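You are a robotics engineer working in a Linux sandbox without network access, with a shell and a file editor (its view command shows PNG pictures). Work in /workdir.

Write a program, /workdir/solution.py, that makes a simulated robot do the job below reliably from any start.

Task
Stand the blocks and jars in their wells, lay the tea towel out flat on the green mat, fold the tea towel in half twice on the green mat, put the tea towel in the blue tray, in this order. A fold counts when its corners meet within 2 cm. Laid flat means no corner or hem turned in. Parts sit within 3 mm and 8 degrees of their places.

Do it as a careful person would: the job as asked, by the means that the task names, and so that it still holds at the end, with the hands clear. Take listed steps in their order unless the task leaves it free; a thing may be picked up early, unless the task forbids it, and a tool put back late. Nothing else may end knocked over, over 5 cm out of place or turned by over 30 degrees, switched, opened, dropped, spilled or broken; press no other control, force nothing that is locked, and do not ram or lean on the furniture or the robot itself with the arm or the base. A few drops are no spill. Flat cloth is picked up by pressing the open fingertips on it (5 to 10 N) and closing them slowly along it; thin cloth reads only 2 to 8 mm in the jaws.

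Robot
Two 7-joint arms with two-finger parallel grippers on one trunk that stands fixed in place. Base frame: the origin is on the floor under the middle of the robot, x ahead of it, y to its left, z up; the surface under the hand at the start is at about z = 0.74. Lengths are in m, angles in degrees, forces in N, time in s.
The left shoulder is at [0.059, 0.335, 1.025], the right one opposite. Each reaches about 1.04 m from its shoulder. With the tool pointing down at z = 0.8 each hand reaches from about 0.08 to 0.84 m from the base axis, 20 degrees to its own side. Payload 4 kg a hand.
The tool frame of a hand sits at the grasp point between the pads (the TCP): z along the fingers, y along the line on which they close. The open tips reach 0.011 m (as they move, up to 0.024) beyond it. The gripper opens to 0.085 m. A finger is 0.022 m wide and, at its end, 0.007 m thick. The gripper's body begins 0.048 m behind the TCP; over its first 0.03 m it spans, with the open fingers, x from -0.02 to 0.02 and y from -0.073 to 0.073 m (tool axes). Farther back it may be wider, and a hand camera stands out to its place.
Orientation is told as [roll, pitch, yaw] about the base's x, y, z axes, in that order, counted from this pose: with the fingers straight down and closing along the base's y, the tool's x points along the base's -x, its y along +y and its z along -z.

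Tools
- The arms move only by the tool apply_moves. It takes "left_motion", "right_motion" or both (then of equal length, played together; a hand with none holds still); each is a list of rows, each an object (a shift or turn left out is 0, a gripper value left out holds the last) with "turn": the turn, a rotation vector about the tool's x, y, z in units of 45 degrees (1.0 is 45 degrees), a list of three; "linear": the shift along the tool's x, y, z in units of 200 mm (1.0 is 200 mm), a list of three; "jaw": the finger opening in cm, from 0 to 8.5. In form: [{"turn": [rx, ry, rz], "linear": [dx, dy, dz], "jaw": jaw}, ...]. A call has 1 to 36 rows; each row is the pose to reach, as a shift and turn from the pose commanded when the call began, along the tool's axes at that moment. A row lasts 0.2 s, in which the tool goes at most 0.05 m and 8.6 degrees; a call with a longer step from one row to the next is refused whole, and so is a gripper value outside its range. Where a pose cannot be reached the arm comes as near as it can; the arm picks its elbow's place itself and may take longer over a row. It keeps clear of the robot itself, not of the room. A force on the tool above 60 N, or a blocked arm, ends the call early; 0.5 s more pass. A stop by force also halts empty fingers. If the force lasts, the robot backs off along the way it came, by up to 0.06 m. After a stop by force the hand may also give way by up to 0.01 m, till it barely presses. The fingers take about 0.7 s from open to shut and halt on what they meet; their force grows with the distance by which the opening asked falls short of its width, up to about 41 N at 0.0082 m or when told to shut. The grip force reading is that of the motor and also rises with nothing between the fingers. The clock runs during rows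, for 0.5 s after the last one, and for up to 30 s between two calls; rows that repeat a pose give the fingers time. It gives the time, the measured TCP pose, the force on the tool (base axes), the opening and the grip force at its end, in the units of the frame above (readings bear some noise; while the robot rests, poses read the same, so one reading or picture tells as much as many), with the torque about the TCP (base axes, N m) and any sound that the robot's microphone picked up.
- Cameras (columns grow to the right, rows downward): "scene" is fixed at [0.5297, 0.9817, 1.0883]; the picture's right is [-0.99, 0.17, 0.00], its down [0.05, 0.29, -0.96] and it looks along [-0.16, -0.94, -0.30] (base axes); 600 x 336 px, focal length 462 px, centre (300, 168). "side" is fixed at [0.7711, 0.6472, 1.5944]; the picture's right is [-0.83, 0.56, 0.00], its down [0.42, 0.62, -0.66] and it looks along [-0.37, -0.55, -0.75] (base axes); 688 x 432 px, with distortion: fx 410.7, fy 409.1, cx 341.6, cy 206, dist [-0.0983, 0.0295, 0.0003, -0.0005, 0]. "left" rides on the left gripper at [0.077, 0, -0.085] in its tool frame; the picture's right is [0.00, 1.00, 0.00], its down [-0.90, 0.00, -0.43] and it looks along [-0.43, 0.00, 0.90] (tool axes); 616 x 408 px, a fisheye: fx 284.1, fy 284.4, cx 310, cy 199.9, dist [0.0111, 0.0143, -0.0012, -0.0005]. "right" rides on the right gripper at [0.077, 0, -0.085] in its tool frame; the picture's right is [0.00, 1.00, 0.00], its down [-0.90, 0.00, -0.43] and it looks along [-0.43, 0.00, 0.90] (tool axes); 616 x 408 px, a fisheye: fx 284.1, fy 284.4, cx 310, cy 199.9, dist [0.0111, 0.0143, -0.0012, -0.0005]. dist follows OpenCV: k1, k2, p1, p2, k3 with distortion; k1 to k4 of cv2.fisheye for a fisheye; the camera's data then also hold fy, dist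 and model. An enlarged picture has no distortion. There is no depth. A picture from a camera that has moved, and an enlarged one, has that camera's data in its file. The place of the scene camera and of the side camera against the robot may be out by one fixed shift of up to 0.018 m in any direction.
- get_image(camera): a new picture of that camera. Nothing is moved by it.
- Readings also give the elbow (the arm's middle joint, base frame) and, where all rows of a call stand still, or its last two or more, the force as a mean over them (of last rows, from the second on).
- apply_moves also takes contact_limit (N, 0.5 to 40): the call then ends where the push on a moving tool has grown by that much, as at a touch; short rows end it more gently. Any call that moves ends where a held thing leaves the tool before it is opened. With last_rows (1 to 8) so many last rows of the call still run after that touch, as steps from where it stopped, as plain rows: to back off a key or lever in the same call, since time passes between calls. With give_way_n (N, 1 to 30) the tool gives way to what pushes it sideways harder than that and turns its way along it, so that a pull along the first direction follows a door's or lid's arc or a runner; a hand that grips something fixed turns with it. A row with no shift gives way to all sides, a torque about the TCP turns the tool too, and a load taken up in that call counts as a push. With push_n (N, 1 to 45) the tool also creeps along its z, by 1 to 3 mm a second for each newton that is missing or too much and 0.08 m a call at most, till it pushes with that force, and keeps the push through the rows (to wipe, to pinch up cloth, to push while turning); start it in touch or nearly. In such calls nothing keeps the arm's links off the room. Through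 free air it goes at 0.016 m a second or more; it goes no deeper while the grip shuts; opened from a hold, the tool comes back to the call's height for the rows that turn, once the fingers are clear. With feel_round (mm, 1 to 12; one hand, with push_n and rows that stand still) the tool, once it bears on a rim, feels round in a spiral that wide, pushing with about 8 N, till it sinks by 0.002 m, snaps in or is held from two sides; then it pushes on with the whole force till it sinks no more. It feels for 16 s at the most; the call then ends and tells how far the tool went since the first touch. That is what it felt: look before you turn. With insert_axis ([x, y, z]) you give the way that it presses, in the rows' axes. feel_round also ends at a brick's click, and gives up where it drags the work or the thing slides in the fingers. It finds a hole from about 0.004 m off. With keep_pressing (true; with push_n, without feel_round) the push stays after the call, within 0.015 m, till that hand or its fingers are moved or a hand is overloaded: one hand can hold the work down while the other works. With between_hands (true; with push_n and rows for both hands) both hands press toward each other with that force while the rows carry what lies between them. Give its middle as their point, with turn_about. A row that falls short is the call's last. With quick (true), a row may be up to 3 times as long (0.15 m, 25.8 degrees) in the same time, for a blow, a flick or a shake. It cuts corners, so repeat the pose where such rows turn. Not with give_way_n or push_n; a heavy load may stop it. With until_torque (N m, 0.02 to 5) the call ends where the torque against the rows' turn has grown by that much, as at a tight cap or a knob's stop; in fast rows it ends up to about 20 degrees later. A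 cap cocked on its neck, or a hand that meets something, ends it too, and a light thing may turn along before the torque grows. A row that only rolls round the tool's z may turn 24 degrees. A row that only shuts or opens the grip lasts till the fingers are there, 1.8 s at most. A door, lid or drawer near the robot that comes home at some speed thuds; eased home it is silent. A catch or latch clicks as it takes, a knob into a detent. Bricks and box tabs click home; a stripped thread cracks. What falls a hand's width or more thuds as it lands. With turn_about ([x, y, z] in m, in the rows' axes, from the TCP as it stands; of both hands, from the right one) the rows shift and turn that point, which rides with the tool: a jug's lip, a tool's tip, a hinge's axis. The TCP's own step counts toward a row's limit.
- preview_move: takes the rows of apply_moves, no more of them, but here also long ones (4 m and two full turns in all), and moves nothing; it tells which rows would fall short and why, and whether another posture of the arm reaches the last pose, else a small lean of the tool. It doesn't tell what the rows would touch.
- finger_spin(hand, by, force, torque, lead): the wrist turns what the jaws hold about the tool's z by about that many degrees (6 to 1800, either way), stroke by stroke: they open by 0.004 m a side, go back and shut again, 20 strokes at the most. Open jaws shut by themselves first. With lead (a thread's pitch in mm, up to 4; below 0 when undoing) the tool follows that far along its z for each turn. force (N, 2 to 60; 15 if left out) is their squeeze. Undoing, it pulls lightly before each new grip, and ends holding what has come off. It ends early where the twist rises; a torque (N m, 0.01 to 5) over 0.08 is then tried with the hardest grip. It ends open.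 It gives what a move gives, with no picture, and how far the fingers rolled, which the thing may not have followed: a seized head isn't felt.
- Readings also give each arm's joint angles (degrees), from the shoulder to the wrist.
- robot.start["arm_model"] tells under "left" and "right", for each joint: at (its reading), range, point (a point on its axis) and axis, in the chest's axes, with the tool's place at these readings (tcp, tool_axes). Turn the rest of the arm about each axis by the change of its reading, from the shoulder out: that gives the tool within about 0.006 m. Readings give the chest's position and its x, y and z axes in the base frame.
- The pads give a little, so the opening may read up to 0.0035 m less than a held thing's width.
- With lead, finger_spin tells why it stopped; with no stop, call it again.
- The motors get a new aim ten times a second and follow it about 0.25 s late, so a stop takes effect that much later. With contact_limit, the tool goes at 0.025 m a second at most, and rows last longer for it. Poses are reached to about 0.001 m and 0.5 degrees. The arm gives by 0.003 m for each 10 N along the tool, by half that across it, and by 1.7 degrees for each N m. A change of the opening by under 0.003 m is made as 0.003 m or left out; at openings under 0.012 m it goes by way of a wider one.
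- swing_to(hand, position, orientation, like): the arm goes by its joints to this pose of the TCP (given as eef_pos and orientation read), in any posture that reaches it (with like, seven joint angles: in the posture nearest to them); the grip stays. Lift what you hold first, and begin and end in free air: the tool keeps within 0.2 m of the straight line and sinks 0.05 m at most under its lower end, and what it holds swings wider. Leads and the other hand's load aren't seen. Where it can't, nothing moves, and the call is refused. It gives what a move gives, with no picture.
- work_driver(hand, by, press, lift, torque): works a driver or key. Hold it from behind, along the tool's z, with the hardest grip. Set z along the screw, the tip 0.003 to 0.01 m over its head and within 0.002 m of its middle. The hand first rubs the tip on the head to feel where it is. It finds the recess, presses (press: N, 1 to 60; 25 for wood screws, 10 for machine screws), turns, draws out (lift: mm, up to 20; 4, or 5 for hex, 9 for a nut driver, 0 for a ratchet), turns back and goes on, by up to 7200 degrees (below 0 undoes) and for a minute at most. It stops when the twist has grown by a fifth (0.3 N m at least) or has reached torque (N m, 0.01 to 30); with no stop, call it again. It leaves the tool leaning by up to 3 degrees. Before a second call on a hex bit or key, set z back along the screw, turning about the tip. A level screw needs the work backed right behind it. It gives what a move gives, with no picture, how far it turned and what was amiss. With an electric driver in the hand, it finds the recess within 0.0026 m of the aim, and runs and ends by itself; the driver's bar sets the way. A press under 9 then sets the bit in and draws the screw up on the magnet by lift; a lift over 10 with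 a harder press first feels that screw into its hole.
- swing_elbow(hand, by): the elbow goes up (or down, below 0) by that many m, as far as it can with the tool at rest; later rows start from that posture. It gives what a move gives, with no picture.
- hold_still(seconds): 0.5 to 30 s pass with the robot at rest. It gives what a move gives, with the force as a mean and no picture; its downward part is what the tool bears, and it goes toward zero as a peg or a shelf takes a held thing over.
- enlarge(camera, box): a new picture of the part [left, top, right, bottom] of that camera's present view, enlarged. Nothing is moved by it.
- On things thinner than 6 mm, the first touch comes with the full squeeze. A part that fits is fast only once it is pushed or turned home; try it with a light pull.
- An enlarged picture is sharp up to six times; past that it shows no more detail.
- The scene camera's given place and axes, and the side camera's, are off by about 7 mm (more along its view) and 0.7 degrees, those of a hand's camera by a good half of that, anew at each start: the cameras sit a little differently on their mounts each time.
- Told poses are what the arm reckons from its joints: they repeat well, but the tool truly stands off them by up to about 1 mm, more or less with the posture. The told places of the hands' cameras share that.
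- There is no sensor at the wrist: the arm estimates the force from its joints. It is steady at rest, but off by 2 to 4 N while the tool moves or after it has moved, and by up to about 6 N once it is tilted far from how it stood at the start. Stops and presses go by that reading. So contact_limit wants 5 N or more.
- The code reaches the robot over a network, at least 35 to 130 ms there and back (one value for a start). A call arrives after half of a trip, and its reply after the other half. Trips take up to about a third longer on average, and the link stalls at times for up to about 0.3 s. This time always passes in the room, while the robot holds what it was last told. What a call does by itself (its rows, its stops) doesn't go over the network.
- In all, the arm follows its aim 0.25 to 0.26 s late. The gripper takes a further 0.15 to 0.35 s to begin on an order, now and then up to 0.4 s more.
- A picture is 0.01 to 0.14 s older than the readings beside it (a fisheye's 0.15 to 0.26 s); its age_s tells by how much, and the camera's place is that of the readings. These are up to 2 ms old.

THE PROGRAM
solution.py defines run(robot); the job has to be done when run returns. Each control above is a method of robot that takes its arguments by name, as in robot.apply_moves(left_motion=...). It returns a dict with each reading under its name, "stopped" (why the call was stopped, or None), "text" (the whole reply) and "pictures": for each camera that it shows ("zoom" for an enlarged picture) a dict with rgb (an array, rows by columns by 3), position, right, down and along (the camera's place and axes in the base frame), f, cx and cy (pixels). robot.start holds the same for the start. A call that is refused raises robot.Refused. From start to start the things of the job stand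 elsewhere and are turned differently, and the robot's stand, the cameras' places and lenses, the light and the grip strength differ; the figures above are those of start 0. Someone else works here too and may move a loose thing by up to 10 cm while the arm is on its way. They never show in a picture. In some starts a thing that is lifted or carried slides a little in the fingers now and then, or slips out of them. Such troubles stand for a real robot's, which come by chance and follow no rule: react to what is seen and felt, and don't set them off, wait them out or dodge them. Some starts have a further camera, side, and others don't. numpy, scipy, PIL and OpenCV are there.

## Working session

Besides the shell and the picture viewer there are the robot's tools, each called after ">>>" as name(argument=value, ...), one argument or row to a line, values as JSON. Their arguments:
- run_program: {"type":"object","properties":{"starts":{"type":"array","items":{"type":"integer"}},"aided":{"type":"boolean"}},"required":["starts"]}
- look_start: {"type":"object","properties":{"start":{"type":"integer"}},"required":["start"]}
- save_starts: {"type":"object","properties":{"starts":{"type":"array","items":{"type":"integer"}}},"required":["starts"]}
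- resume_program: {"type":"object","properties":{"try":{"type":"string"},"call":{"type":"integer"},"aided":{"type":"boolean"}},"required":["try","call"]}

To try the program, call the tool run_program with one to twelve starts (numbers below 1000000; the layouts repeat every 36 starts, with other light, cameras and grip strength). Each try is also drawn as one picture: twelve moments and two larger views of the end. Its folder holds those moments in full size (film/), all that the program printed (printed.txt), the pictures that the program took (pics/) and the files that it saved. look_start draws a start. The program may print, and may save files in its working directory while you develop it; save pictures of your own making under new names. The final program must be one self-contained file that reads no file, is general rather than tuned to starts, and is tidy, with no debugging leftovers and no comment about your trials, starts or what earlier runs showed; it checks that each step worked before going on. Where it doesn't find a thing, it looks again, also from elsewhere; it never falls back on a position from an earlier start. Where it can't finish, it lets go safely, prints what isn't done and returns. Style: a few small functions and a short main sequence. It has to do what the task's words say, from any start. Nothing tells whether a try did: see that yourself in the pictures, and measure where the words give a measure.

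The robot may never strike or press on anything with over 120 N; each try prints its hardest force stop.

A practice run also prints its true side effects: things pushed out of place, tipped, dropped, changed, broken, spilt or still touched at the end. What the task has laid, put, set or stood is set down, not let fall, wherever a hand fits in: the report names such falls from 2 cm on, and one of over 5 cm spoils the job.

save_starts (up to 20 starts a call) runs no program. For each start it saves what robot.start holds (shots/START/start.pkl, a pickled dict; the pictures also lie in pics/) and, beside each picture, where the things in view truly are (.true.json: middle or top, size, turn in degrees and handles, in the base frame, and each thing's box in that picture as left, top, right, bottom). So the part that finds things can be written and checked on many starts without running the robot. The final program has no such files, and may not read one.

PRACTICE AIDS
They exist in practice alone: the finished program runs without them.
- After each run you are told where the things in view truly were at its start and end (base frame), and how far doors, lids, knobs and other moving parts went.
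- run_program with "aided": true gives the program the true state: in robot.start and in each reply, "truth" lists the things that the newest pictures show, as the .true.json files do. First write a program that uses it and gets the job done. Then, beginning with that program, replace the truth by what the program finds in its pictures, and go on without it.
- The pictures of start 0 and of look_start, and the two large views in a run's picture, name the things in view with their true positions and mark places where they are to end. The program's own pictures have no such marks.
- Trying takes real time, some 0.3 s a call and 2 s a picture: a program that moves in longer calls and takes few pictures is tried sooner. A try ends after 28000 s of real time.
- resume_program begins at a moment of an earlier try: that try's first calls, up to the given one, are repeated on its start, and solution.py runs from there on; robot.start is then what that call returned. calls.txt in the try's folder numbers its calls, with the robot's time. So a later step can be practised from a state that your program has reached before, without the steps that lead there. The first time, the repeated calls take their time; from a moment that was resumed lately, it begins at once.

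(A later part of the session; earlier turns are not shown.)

```bash
cd /workdir && ls && wc -l src/*.py && cat src/towel.py
```

```text
build.sh
last.sh
lib.sh
mirror.sh
mont.py
pics
rows.py
runs
sh.sh
shots
solution.py
src
start0
tl.sh
v
   243 src/core.py
    92 src/dev.py
   107 src/dev0.py
    14 src/e1.py
     6 src/e10.py
    10 src/e11.py
    30 src/e12.py
    36 src/e13.py
    12 src/e14.py
    28 src/e2.py
    43 src/e3.py
     8 src/e4.py
    17 src/e5.py
    10 src/e6.py
    14 src/e7.py
    32 src/e8.py
    15 src/e9.py
    32 src/off.py
   288 src/parts.py
   325 src/seeing.py
   643 src/towel.py
   257 src/vision.py
    20 src/x.py
  2282 total


# ---------------------------------------------------------------- seeing the towel

TOWEL_LONG, TOWEL_SHORT = 0.456, 0.316
ONCE_FOLDED, TWICE_FOLDED = (TOWEL_LONG / 2, TOWEL_SHORT), (TOWEL_LONG / 2, TOWEL_SHORT / 2)
STRIPE_INSET = 0.019
TRAY_SIZE, TRAY_TOP = np.array([0.215, 0.28]), 0.77
PRINT_PITCH = np.array([0.0845, 0.088])


@dataclass
class Tip:
    """A point of the towel's outline. At a true corner `hem` runs along the striped hem and `side` down the other."""
    place: np.ndarray
    hem: np.ndarray
    side: np.ndarray
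    likeness: float

    @property
    def is_corner(self):
        return self.likeness > 0.75


@dataclass
class Hem:
    """A long hem of the spread towel: its left and right ends, and by how much cloth is missing at its worst spot."""
    ends: tuple
    fault: float

    @property
    def middle(self):
        return (self.ends[0].place + self.ends[1].place) / 2

    @property
    def length(self):
        return np.linalg.norm(self.ends[0].place - self.ends[1].place)

    @property
    def outward(self):
        return -unit(self.ends[0].side + self.ends[1].side)


def cloth_colours(rgb, view):
    """Which of a view's colours are the towel's orange, and which its pale ground; glare on the table is paler too."""
    red, blue = tints(rgb)
    glare = rgb[..., 1] > 250 * view.gain[1]
    return (red > 0.75) & (blue < -0.1), (red > 0.22) & (blue > 0.06 * glare) & (rgb[..., 1] > 10)


class Towel:
    """The towel as seen from above."""

    def __init__(self, view, mat, spot, z=TABLE_Z + 0.002):
        self.top = top = TopView(view, spot + 0.06 * mat.ahead, (0.68, 0.80), z)
        rgb, local = cv2.GaussianBlur(top.rgb, (0, 0), 0.8), mat.local(top.xy)
        on_table = top.clear & (local[..., 0] > -MAT_SIZE[0] / 2 - 0.02) & (local[..., 1] < MAT_SIZE[1] / 2 + 0.008)
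        self.orange, pale = (colour & on_table for colour in cloth_colours(rgb, view))
        self.mask = ndimage.binary_fill_holes(largest(opened(~opened(~(pale | self.orange), 5), 5)))
        self.area = self.mask.sum() * 1e-6
        if self.area < 0.006:
            raise Trouble("the towel is not in view")
        self.orange &= self.mask
        self.dark = self.mask & (rgb[..., 1] < 0.5 * np.median(rgb[self.mask, 1]))
        self.rim = top.place(outline(self.mask))
        self.middle = top.xy[self.mask].mean(0)
        self.is_cut_off = ndimage.binary_dilation(self.mask, iterations=6)[~top.clear].any()
        self.motifs = self.find_motifs()
        self.tips = list(self.find_tips(22, 125))
        self.tips += [tip for tip in self.find_tips(50, 120)
                      if all(np.linalg.norm(tip.place - other.place) > 0.035 for other in self.tips)]
        self.corners = [tip for tip in self.tips if tip.is_corner]

    def find_tips(self, arm, widest):
        """The points at which the outline, taken `arm` millimetres to either side, makes an angle under `widest`."""
        run = np.concatenate([[0], np.cumsum(np.linalg.norm(np.diff(self.rim, axis=0), axis=1))])
        rim = np.column_stack([np.interp(np.arange(0, run[-1], 0.001), run, self.rim[:, k]) for k in (0, 1)])
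        rim = ndimage.gaussian_filter1d(rim, 1.0, axis=0, mode="wrap")
        on, back = (np.roll(rim, -steps, axis=0) - rim for steps in (arm, -arm))
        angle = np.degrees(np.arctan2(on[:, 1] * back[:, 0] - on[:, 0] * back[:, 1], (on * back).sum(1))) % 360
        for i in np.flatnonzero((angle == ndimage.minimum_filter1d(angle, 35, mode="wrap")) & (angle < widest)):
            sides = [unit(rim[(i + (arm + 8) * way) % len(rim)] - rim[(i + (arm - 16) * way) % len(rim)]) for way in (1, -1)]
            options = [Tip(rim[i], hem, side, self.corner_likeness(rim[i], hem, side))
                       for hem, side in (sides, sides[::-1])]
            yield max(options, key=lambda tip: tip.likeness)

    def corner_likeness(self, place, hem, side):
        """Near 1 for a right angle with the stripe along `hem`; more if the print is in its place, less if too near."""
        def orange(along, inward):
            return self.top.read(self.orange, place + along[:, None, None] * hem + inward[:, None] * side)
        along = np.linspace(0.005, 0.035, 11)
        stripe = orange(along, STRIPE_INSET + np.linspace(-0.004, 0.004, 9)).max(1).mean()
        stray = orange(along, np.array([0.006, 0.033])).mean()
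        pumpkin = orange(np.linspace(0.05, 0.075, 6), np.linspace(0.06, 0.085, 6)).mean()
        too_near = orange(np.linspace(0.004, 0.026, 6), np.linspace(0.055, 0.085, 6)).mean()
        return stripe - stray - 2 * max(abs(hem @ side) - 0.25, 0) + 0.3 * min(pumpkin, 0.5) - min(3 * too_near, 0.5)

    def find_motifs(self):
        """The middles of the printed pumpkins and bats."""
        labels, _ = ndimage.label(ndimage.binary_fill_holes(self.orange | self.dark))
        spots = [self.top.xy[box][labels[box] == i + 1] for i, box in enumerate(ndimage.find_objects(labels))]
        return np.array([spot.mean(0) for spot in spots if len(spot) > 120 and np.ptp(spot, axis=0).max() < 0.05
                         and np.linalg.eigvalsh(np.cov(spot.T))[0] > 0.0026 ** 2]).reshape(-1, 2)

    def frame(self):
        """The middle of the smallest rectangle round the towel and the direction of its side nearest to y."""
        middle, _, angle = cv2.minAreaRect(np.float32(self.rim * 1000))
        return np.array(middle) / 1000, direction(wrap(angle, 90) + 90)

    def edge(self, start, way):
        """Where the cloth ends, going from a point on it."""
        line = start + np.arange(0, 0.5, 0.0005)[:, None] * way
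        return line[np.argmax(self.top.read(self.mask, line) < 0.5)]

    def stripe_along(self, corner, end):
        """The share of the way from a corner to the other end of its hem on which the stripe shows."""
        inward = left_of(unit(end - corner.place))
        inward *= np.sign(inward @ corner.side)
        band = np.linspace(corner.place, end, 40)[:, None] + np.linspace(-0.02, 0.05, 36)[:, None] * inward
        return self.top.read(self.orange, band).max(1).mean()

    def long_hem(self, tips):
        """The two ends of a striped hem that lies on top, one of them a true corner; None if there is none."""
        found = []
        for corner, tip in product(tips, repeat=2):
            length, way = np.linalg.norm(tip.place - corner.place), unit(tip.place - corner.place)
            if corner.is_corner and 0.34 < length < TOWEL_LONG + 0.03 and way @ corner.hem > 0.88:
                inward = left_of(way) * np.sign(left_of(way) @ corner.side)
                if not (tip.is_corner and tip.hem @ way < -0.8 and tip.side @ inward > 0):
                    tip = Tip(tip.place, -way, inward, 0.0)
                stripe = self.stripe_along(corner, tip.place)
                if stripe > 0.75 and (tip.is_corner or length > 0.38):
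                    found.append((stripe + 0.5 * tip.is_corner + 3 * min(length, 0.45), corner, tip))
        return max(found, key=lambda entry: entry[0])[1:] if found else None

    def ear(self, held, outward):
        """On the towel laid double along its diagonal, the corner whose long hem runs on top to the held one."""
        tips = [tip for tip in self.tips if 0.3 < np.linalg.norm(held - tip.place) < 0.48 and (tip.place - held) @ outward > 0.06
                and tip.likeness > 0.5 and tip.hem @ unit(held - tip.place) > 0.8
                and self.stripe_along(tip, tip.place + 0.75 * (held - tip.place)) > 0.7]
        return max(tips, key=lambda tip: tip.likeness, default=None)

    def is_folded_to(self, size):
        """Whether the outline is a full rectangle of about that size, so that no layer sticks out or is turned in."""
        box = cv2.minAreaRect(np.float32(self.rim * 1000))
        excess = np.sort(box[1]) / 1000 - np.sort(size)
        gaps = [np.linalg.norm(self.rim - corner, axis=1).min() for corner in cv2.boxPoints(box) / 1000]
        log('shape', excess * 1000, np.array(gaps).round(3) * 1000, self.area / np.prod(size))
        return (excess < VAR["ex"]).all() and (excess > -0.02).all() and max(gaps) < 0.025

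    def spread_hems(self):
        """The near and the far hem, judged by where the print says they should be; none unless all the print shows."""
        if len(self.motifs) != 15:
            return []
        lengthwise = self.frame()[1]
        columns = self.motifs[np.argsort(self.motifs @ lengthwise)].reshape(5, 3, 2)
        seen = np.concatenate([column[np.argsort(-column @ left_of(lengthwise))] for column in columns])
        own = np.array(list(product(range(-2, 3), range(-1, 2)))) * PRINT_PITCH
        steps = [np.linalg.norm(np.diff(seen.reshape(5, 3, 2), axis=k), axis=2) - PRINT_PITCH[k] for k in (0, 1)]
        in_order = max(np.abs(step).max() for step in steps) < 0.02
        return [self.hem_by_print(own, seen, row) for row in (-1, 1)] if in_order else []

    def hem_by_print(self, own, seen, row):
        def edge_point(spot):
            """Where a spot of the towel's edge should lie, going by the motifs near it, and the towel's axes there."""
            weights = np.exp(-np.linalg.norm(own - spot, axis=1, keepdims=True) / 0.06)
            fit = np.linalg.lstsq(weights * np.insert(own - spot, 2, 1, axis=1), weights * seen)[0]
            nearest = np.argmin(np.linalg.norm(own - spot, axis=1))
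            axes = np.array([unit(fit[0]), unit(fit[1])])
            return seen[nearest] + (spot - own[nearest]) @ axes, axes

        def missing(point):
            return np.linalg.norm(self.rim - point, axis=1).min() * (self.top.read(self.mask, point[None])[0] < 0.5)

        half = np.array([TOWEL_LONG, row * TOWEL_SHORT]) / 2
        spots = [half * (share, 1) for share in np.linspace(-1, 1, 11)] + [half * (end, share) for end in (1, -1) for share in (0, 0.5)]
        ends = []
        for end in (1, -1):
            corner, axes = edge_point(half * (end, 1))
            inward = -end * axes[0], -row * axes[1]
            ends.append(Tip(self.rim[np.argmin(np.linalg.norm(self.rim - corner + 0.02 * sum(inward), axis=1))], *inward, 1.0))
        return Hem(tuple(ends), max(missing(edge_point(spot)[0]) for spot in spots))


def tray_in(views, spot):
    """The tray, if the views show its far rim from end to end."""
    points = []
    for view in views:
        top = TopView(view, spot, (0.7, 0.7), TRAY_TOP)
        red, blue = tints(cv2.GaussianBlur(top.rgb, (0, 0), 1.0))
        points += list(top.xy[largest(opened((blue > 0.27) & (red < 0.25) & (top.rgb[..., 2] > 50), 5))])
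    if len(points) < 3000:
        return None
    square = Frame(np.zeros(2), wrap(cv2.minAreaRect(np.float32(points) * 1000)[2], 90))
    ahead, left = square.local(np.array(points)).T
    tray = Frame(square.place(ahead.max() - TRAY_SIZE[0] / 2, (left.min() + left.max()) / 2), square.turn)
    log('TRAY', tray.middle, tray.turn, np.ptp(ahead), np.ptp(left))
    return tray if abs(np.ptp(left) - TRAY_SIZE[1]) < 0.02 else None


# ---------------------------------------------------------------- handling the towel

TOUCH_Z = 0.762
PINCH = 0.048
EDGE_INSET = 0.016


@dataclass
class Pinch:
    """Fingers set down `width` apart about `middle`; while they close along `way` the hand shifts and tilts."""
    middle: np.ndarray
    way: np.ndarray
    yaw: float = -180.0
    shift: np.ndarray = field(default_factory=lambda: np.zeros(2))
    width: float = PINCH
    hem: np.ndarray = None
    lean: np.ndarray = field(default_factory=lambda: np.zeros(2))
    tilt: float = 0.0


def edge_pinch(edge, inward, yaw):
    """One finger pins the layers while the other, set on the mat beside their edge, pushes them all up against it."""
    return Pinch(edge + (PINCH / 2 - 0.005) * inward, inward, yaw, inward * PINCH / 2, lean=3.5 * inward, tilt=VAR['tilt'])


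def corner_pinch(tip):
    """One finger pins the hem while the other sweeps the corner up against it."""
    middle = tip.place + (PINCH / 2 + 0.006) * tip.hem + 0.011 * tip.side
    return Pinch(middle, tip.hem, shift=tip.hem * PINCH / 2, hem=tip.hem)


def tip_pinch(place, inward):
    return Pinch(place + (PINCH / 2 + 0.006) * inward, inward, hem=inward)


class TowelWork:
    def __init__(self, arms, eyes, mat):
        self.arms, self.eyes, self.mat = arms, eyes, mat
        self.tray = self.find_tray()
        self.bed = Frame(mat.place(0, np.clip(self.tray_edge + 0.015 + TOWEL_LONG / 2, 0, 0.036)), mat.turn)
        self.square = {}

    @property
    def tray_edge(self):
        """How far to the left of the mat's middle the tray reaches."""
        return max(self.mat.local(self.tray.place(end * TRAY_SIZE[0] / 2, TRAY_SIZE[1] / 2))[1] for end in (1, -1))

    def find_tray(self):
        park(self.arms, "left")
        for ahead, left in ((-0.06, -0.40), (-0.06, -0.52), (-0.06, -0.28), (0.08, -0.40), (-0.18, -0.40)):
            spot = self.mat.place(ahead, left)
            tray = tray_in([self.eyes["right"].look(at(spot, TRAY_TOP), -180, 0.38, 40)], spot)
            if tray:
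                return tray
        raise Trouble("the blue tray was not found")

    def gap_to_tray(self, place):
        return (np.abs(self.tray.local(place)) - TRAY_SIZE / 2).max()

    def look(self, hand, spot, z=TABLE_Z + 0.002):
        towel = Towel(self.eyes[hand].look(at(spot, TABLE_Z), self.mat.turn - 180, 0.40, 38, 11), self.mat, spot, z)
        dbg_towel(self, towel)
        return towel

    def survey(self):
        """Sees the whole towel, wherever on the table it lies."""
        for spot in (self.mat.middle, self.tray.middle, self.mat.place(0.25), self.mat.place(0, 0.15)):
            hand = "right" if spot is self.tray.middle else "left"
            park(self.arms, OTHER[hand])
            try:
                towel = self.look(hand, spot)
                return self.look(hand, towel.middle) if towel.is_cut_off else towel
            except Trouble:
                continue
        raise Trouble("the towel was not found")

    def touch_down(self, pinches):
        """Sets the fingertips on the cloth, clear of the tray's rim."""
        poses = {}
        for hand, pinch in pinches.items():
            yaw = easy_yaw(hand, pinch.middle, heading(pinch.way) + 90, near=pinch.yaw)
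            if pinch.hem is not None:
                self.square[hand] = yaw - wrap(heading(pinch.hem) - heading(-SIDE[hand] * self.mat.left))
            gap = min(self.gap_to_tray(pinch.middle + end * (pinch.width / 2 + 0.008) * pinch.way) for end in (1, -1))
< truncated lines 325-419 >
...ose(OTHER[hand]).pos[:2])[0], SIDE[hand] * 0.08))
        tail = towel.rim[np.argmax(SIDE[hand] * towel.rim @ self.mat.left)]
        if SIDE[hand] * self.bed.local(tail)[1] < -0.08:
            raise Trouble("the towel does not hang out")
        tips = [tip for tip in towel.corners if np.linalg.norm(tip.place - tail) < 0.03]
        if tips and -SIDE[hand] * tips[0].hem @ self.mat.left > 0.3:
            self.pinch({hand: corner_pinch(tips[0])})
        else:
            nearby = towel.mask & (np.linalg.norm(towel.top.xy - tail, axis=2) < 0.06)
            self.pinch({hand: tip_pinch(tail, unit(towel.top.xy[nearby].mean(0) - tail))})
        self.rise(0.12, [hand])

    def pull_out(self, towel, tips):
        """Draws the towel out between a tip and the end that hangs lowest from it, and lays it down so.

        From a corner that is the diagonal, and if the corner's long hem comes to lie on top, that is taken next."""
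        def body_side(tip):
            return np.sign(left_of(tip.hem) @ tip.side) * SIDE[self.hand_for(tip)]

        def merit(tip):
            return 9 + tip.likeness + 0.1 * body_side(tip) if tip.is_corner else (
                np.linalg.norm(tip.place - towel.middle) + 0.05 * tip.likeness)

        tip = max(tips, key=merit, default=Tip(towel.middle, self.mat.left, self.mat.left, 0.0))
        if tip.is_corner:
            hand, pinch, side = self.hand_for(tip), corner_pinch(tip), body_side(tip)
        else:
            pinch, side = tip_pinch(tip.place, unit(tip.hem + tip.side)), -1
            hand = "left" if self.bed.local(tip.place)[1] > 0 else "right"
        way = side * self.mat.ahead
        park(self.arms, OTHER[hand])
        self.pinch({hand: pinch})
        self.trail(hand, 0.51 if tip.is_corner else 0.45)
        self.take_tail(OTHER[hand])
        end = self.bed.place(max(0.2, 0.7 - self.mat.middle[0]) if side > 0 else -0.14)
        self.drape(end, way, self.mat.left, 0.25, 0.36, 0.36 if tip.is_corner else 0.28)
        self.release([OTHER[hand]])
        spot = end - 0.16 * way - SIDE[hand] * 0.05 * self.mat.left
        ear = self.look(OTHER[hand], spot).ear(self.arms.pose(hand).pos[:2], -way) if tip.is_corner else None
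        if ear:
            self.pinch({OTHER[hand]: corner_pinch(ear)})
            self.lay_out(-way)
        else:
            self.release([hand])

    def lay_out(self, way):
        """Lays the towel on the mat by the long hem that the hands hold, that hem leading along `way`."""
        self.rise(0.08)
        away = way @ self.mat.ahead > 0
        end = self.bed.middle + way * (TOWEL_SHORT / 2 + (0.012 if away else -0.008))
        room = end[0] - 0.21 if away else 0.86 - end[0]
        end = end + way * max(0.41 - room, 0)
        self.drape(end, way, self.mat.left, 0.335, np.clip(room, 0.41, 0.46), 0.29)
        wipe = [(0, 0), (0, 0), (0.5, 0), (1, 0), *((1, shift) for shift in np.linspace(0, 0.03, 6))]
        self.arms.play({hand: [self.arms.pose(hand).moved(at(SIDE[hand] * self.mat.left * shift, 0), jaw=PINCH * share)
                               for share, shift in wipe] for hand in HANDS}, push_n=4)
        self.rise(0.06)

    def lay_by_hem(self, ends):
        ends = dict(zip(HANDS, sorted(ends, key=lambda tip: -tip.place @ self.mat.left)))
        between = ends["left"].place - ends["right"].place
        self.pinch({hand: corner_pinch(tip) for hand, tip in ends.items()})
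        self.lay_out(self.mat.ahead * np.sign(left_of(between) @ (ends["left"].side + ends["right"].side)))

    def shifts_for(self, hem):
        """How both ends of a hem have to go, sideways and outward, to lie taut in their places on the mat."""
        way = self.mat.ahead * np.sign(hem.outward @ self.mat.ahead)
        goal = self.bed.middle + way * max(TOWEL_SHORT / 2 - 0.003, *((tip.place - self.bed.middle) @ way + 0.003 for tip in hem.ends))
        return [goal + SIDE[hand] * self.mat.left * (TOWEL_LONG / 2 + 0.003) - tip.place for hand, tip in zip(HANDS, hem.ends)]

    def slide(self, hem):
        """Presses on both ends of a hem and draws it taut and to its place; the rest of the towel follows."""
        self.touch_down({hand: Pinch(tip.place + 0.034 * tip.hem + 0.014 * tip.side, tip.hem, width=0.04)
                         for hand, tip in zip(HANDS, hem.ends)})
        shifts = self.shifts_for(hem)
        rows = min(2 + int(max(map(np.linalg.norm, shifts)) / 0.006), 30)
        self.arms.play({hand: [self.arms.pose(hand).moved(at(shift * share, 0)) for share in (0, 0, *np.linspace(0, 1, rows))]
                        for hand, shift in zip(HANDS, shifts)}, push_n=5)
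        self.rise(0.06)

    def is_on_bed(self, hem):
        return hem.length > TOWEL_LONG - 0.01 and all(
            (np.abs(self.mat.local(tip.place)) < MAT_SIZE / 2 - 0.002).all() and abs(self.bed.local(tip.place)[1]) < TOWEL_LONG / 2 + 0.014
            for tip in hem.ends)

    def flatten_step(self, towel, history):
        """Does what the towel needs next to lie flat on the mat, and names that; None if it lies so."""
        def count(step, since):
            return list(takewhile(lambda done: done not in since, reversed(history))).count(step)

        hems, slides = sorted(towel.spread_hems(), key=lambda hem: hem.fault), count("slide", since=("lay", "pull"))
        fault = hems[1].fault if hems else np.inf
        if fault < (0.009 if slides < 3 else 0.012) and all(map(self.is_on_bed, hems)):
            return None
        if slides < (5 if fault < 0.012 else 3 if fault < 0.017 else 2 if fault < 0.03 else 0):
            self.slide(max(hems, key=lambda hem: hem.fault + max(map(np.linalg.norm, self.shifts_for(hem)))))
            return "slide"
        tips = [tip for tip in towel.tips if self.gap_to_tray(tip.place) > -0.005 and self.mat.local(tip.place)[0] > -0.202]
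        ends = hems[0].ends if hems and hems[0].fault < 0.02 else towel.long_hem(tips)
        if ends and towel.area > 0.06 and count("lay", since=("pull",)) < 3 and history[-2:] != ["mishap"] * 2:
            self.lay_by_hem(ends)
            return "lay"
        self.pull_out(towel, tips)
        return "pull"

    def flatten(self):
        history = []
        while len(history) < VAR['steps']:
            towel = self.survey()
            try:
                history.append(self.flatten_step(towel, history))
            except Trouble as trouble:
                print(f"Trying again: {trouble}.")
                log('TROUBLE', trouble)
                history.append("mishap")
                self.put_down()
            log('==', history[-1])
            if history[-1] is None:
                return towel
        raise Trouble("the towel does not lie flat")

    def put_down(self):
        """After a mishap, lowers onto the mat whatever cloth the hands still hold, and lets go."""
        poses = {hand: self.arms.pose(hand) for hand in HANDS if 0.0009 < self.arms.width(hand) < 0.015}
        for hand in HANDS:
            if hand not in poses:
                self.arms.set_jaws({hand: 0.035})
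                park(self.arms, hand)
        middle = np.mean([pose.pos for pose in poses.values()] or [np.zeros(3)], axis=0)
        if middle[2] > TOUCH_Z + 0.03:
            path = at(self.bed.place(-0.04), max(middle[2], 0.95)), at(self.bed.place(0.08), TOUCH_Z + 0.015)
            self.arms.move({hand: [reachable(hand, Pose(point + at(pose.pos - middle, 0), pose.yaw)) for point in path]
                            for hand, pose in poses.items()}, step=0.025)
        if poses:
            self.release(poses)

    def check_fold(self, size):
        towel = self.survey()
        if not towel.is_folded_to(size):
            raise Trouble("the corners of a fold do not meet")
        return towel

    def fold_across(self, towel):
        """Pinches both long hems at their middles, lifts the towel so that it hangs double and lays it down."""
        middle, lengthwise = towel.frame()
        column = towel.motifs[np.argsort(np.abs((towel.motifs - middle) @ lengthwise))[:3]]
        near, centre, far = column[np.argsort(column @ self.mat.ahead)]
        way, across, pinches = -self.mat.left, unit(far - near), {}
        # On a far mat both hands lean alike, which keeps the near one clear of the far one's arm.
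        lean = across * np.degrees(np.arcsin(max(middle[0] - 0.46, 0) / HAND_LENGTH))
        for hand, motif in (("left", far), ("right", near)):
            outward = unit(motif - centre)
            pinches[hand] = Pinch(towel.edge(motif, outward) - 0.015 * outward - VAR['bias'] * way, left_of(across), lean=lean)
        self.pinch(pinches)
        self.rise(0.25)
        crease = max(-TOWEL_LONG / 4 - self.mat.middle[1], 0.02 - MAT_SIZE[1] / 2, self.tray_edge + 0.045)
        self.drape(self.mat.place(np.clip(0.5 - self.mat.middle[0], -0.015, 0), crease), way, self.mat.ahead, 0.215, 0.30, lean=lean)
        self.release()
        return self.check_fold(ONCE_FOLDED)

    def is_left_behind(self, hand, outward):
        """Whether cloth still lies on the mat beside the fingers that have just lifted an edge."""
        below = self.arms.pose(hand).pos[:2]
        spots = [at(below + out * outward + SIDE[hand] * aside * self.mat.left, TABLE_Z)
                 for out, aside in product(np.linspace(0.016, 0.034, 7), np.linspace(-0.026, 0.004, 11))]
        view = self.eyes[hand].picture(spots[0], 20)
        pixels = view.project(np.array(spots))
        colours = sample(cv2.GaussianBlur(view.rgb, (0, 0), 1.5), pixels[sample(view.clear, pixels) > 0.5])
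        dbg_spots(self, view, pixels)
        log('behind', hand, len(colours), np.any(cloth_colours(colours, view), axis=0).sum(), self.arms.width(hand))
        return np.any(cloth_colours(colours, view), axis=0).sum() > 0.3 * max(len(colours), 10)

    def let_fall_open(self, outward):
        """Lets go of an edge just over its place, so that the gathered cloth springs flat."""
        self.arms.play({hand: [self.arms.pose(hand).moved(at(outward * shift, 0), jaw=0.06) for shift in (0, 0.01, 0.01)]
                        for hand in HANDS})
        self.rise(0.06)

    def lift_edge(self, towel, size, side):
        """Lifts all layers of the folded towel at both ends of its far edge (side 1) or its near one (side -1)."""
        for _ in range(3):
            middle, line = towel.frame()
            outward, pinches = -side * left_of(line), {}
            for hand, yaw in (("left", -90), ("right", -270)):
                end = towel.edge(towel.edge(middle, outward) - 0.03 * outward, SIDE[hand] * line)
                pinches[hand] = edge_pinch(towel.edge(end - EDGE_INSET * SIDE[hand] * line, outward), -outward, yaw)
            self.pinch(pinches, 13)
            self.rise(0.05)
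            if not any([self.is_left_behind(hand, outward) for hand in HANDS]):
                return dbg_now(self, 'lift')
            dbg_now(self, 'missed')
            self.arms.go({hand: self.arms.pose(hand).moved(at(0.022 * outward, -0.028)) for hand in HANDS}, step=0.012)
            self.let_fall_open(outward)
            towel = self.check_fold(size)
        raise Trouble("the layers of the towel could not be picked up together")

    def fold_again(self, towel):
        """Hangs the towel from its far edge, trails the lower half onto the mat and lays the upper half back over it."""
        def station(ahead, height):
            return at(hem + ahead * self.mat.ahead, TOUCH_Z + height)

        hem = self.mat.place(np.clip(0.58 - self.mat.middle[0], 0.01, 0.15), self.mat.local(towel.middle)[1])
        self.lift_edge(towel, ONCE_FOLDED, 1)
        self.carry(np.linspace(station(0.02, 0.15), station(0.14, 0.31), 4), self.mat.left)
        self.arms.rest(1.0)
        dbg_now(self, 'hang')
        # The hem meets the mat on a shallow slope, so that neither layer buckles forward and turns under.
        trail = [*np.linspace(station(0.09, 0.295), station(-0.04, 0.24), 4), station(-0.15, 0.16), station(-0.25, 0.07)]
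        arc = [station(0.1 * sine - 0.17, 0.1 * cosine + 0.01) for cosine, sine in direction(np.arange(0, 46, 15)).T]
        self.carry([*trail, *arc], self.mat.left, step=0.02)
        dbg_now(self, 'mid')
        spot = hem + TOWEL_LONG / 4 * self.mat.left
        below = Towel(self.eyes["left"].picture(at(spot, TABLE_Z), 30), self.mat, spot)
        dbg_towel(self, below)
        rim = below.rim[np.linalg.norm(below.rim - spot, axis=1) < 0.06]
        if not len(rim):
            raise Trouble("the lower corners of the fold are not in their place")
        corner = rim[np.argmax(rim @ (self.mat.ahead + self.mat.left))]
        half = (self.arms.pose("left").pos - self.arms.pose("right").pos)[:2] / 2
        hem = corner - EDGE_INSET * self.mat.left - half
        log('corner', corner)
        self.carry([station(-0.04, 0.055), station(-0.02, 0.024)], self.mat.left, step=0.012)
        self.let_fall_open(self.mat.ahead)
        return self.check_fold(TWICE_FOLDED)

    def into_tray(self, towel):
        """Carries the folded towel hanging from its crease and lays it in the tray, its open edge first."""
        def over(ahead, height):
            return at(self.tray.place(ahead), TOUCH_Z + 0.012 + height)

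        self.lift_edge(towel, TWICE_FOLDED, -1)
        self.rise(0.12)
        self.carry([over(0.086, 0.18)], self.tray.left)
        views = [self.eyes[hand].picture(at(self.tray.place(0.05, SIDE[hand] * 0.1), TRAY_TOP), 38) for hand in HANDS]
        seen = tray_in(views, self.tray.middle)
        if seen and np.linalg.norm(seen.middle - self.tray.middle) > 0.012:
            self.tray = seen
            self.carry([over(0.086, 0.18)], self.tray.left)
        self.carry([over(0.086, 0.135), *np.linspace(over(0.02, 0.105), over(-0.055, 0), 4)], self.tray.left, step=0.015)
        log('laid', *[self.arms.pose(hand).lean for hand in HANDS])
        dbg_now(self, 'tdown')
        self.release()
        park(self.arms, "left")
        towel = self.look("right", self.tray.middle, TABLE_Z + 0.012)
        if max(map(self.gap_to_tray, towel.rim)) > 0 or not towel.is_folded_to(TWICE_FOLDED):
            raise Trouble("the towel does not lie folded in the tray")

    def finish(self):
        """Flattens, folds and puts away the towel, and begins again from flat if a later step goes wrong."""
        for attempts_left in range(VAR['tries'])[::-1]:
            try:
                towel = self.flatten()
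                log('== FLAT')
                towel = self.fold_across(towel)
                log('== FOLD1')
                towel = self.fold_again(towel)
                log('== FOLD2')
                self.tray = self.find_tray()
                return self.into_tray(towel)
            except Trouble as trouble:
                log('TROUBLE', trouble)
                self.put_down()
                if not attempts_left:
                    raise
                print(f"Trying again: {trouble}.")
```

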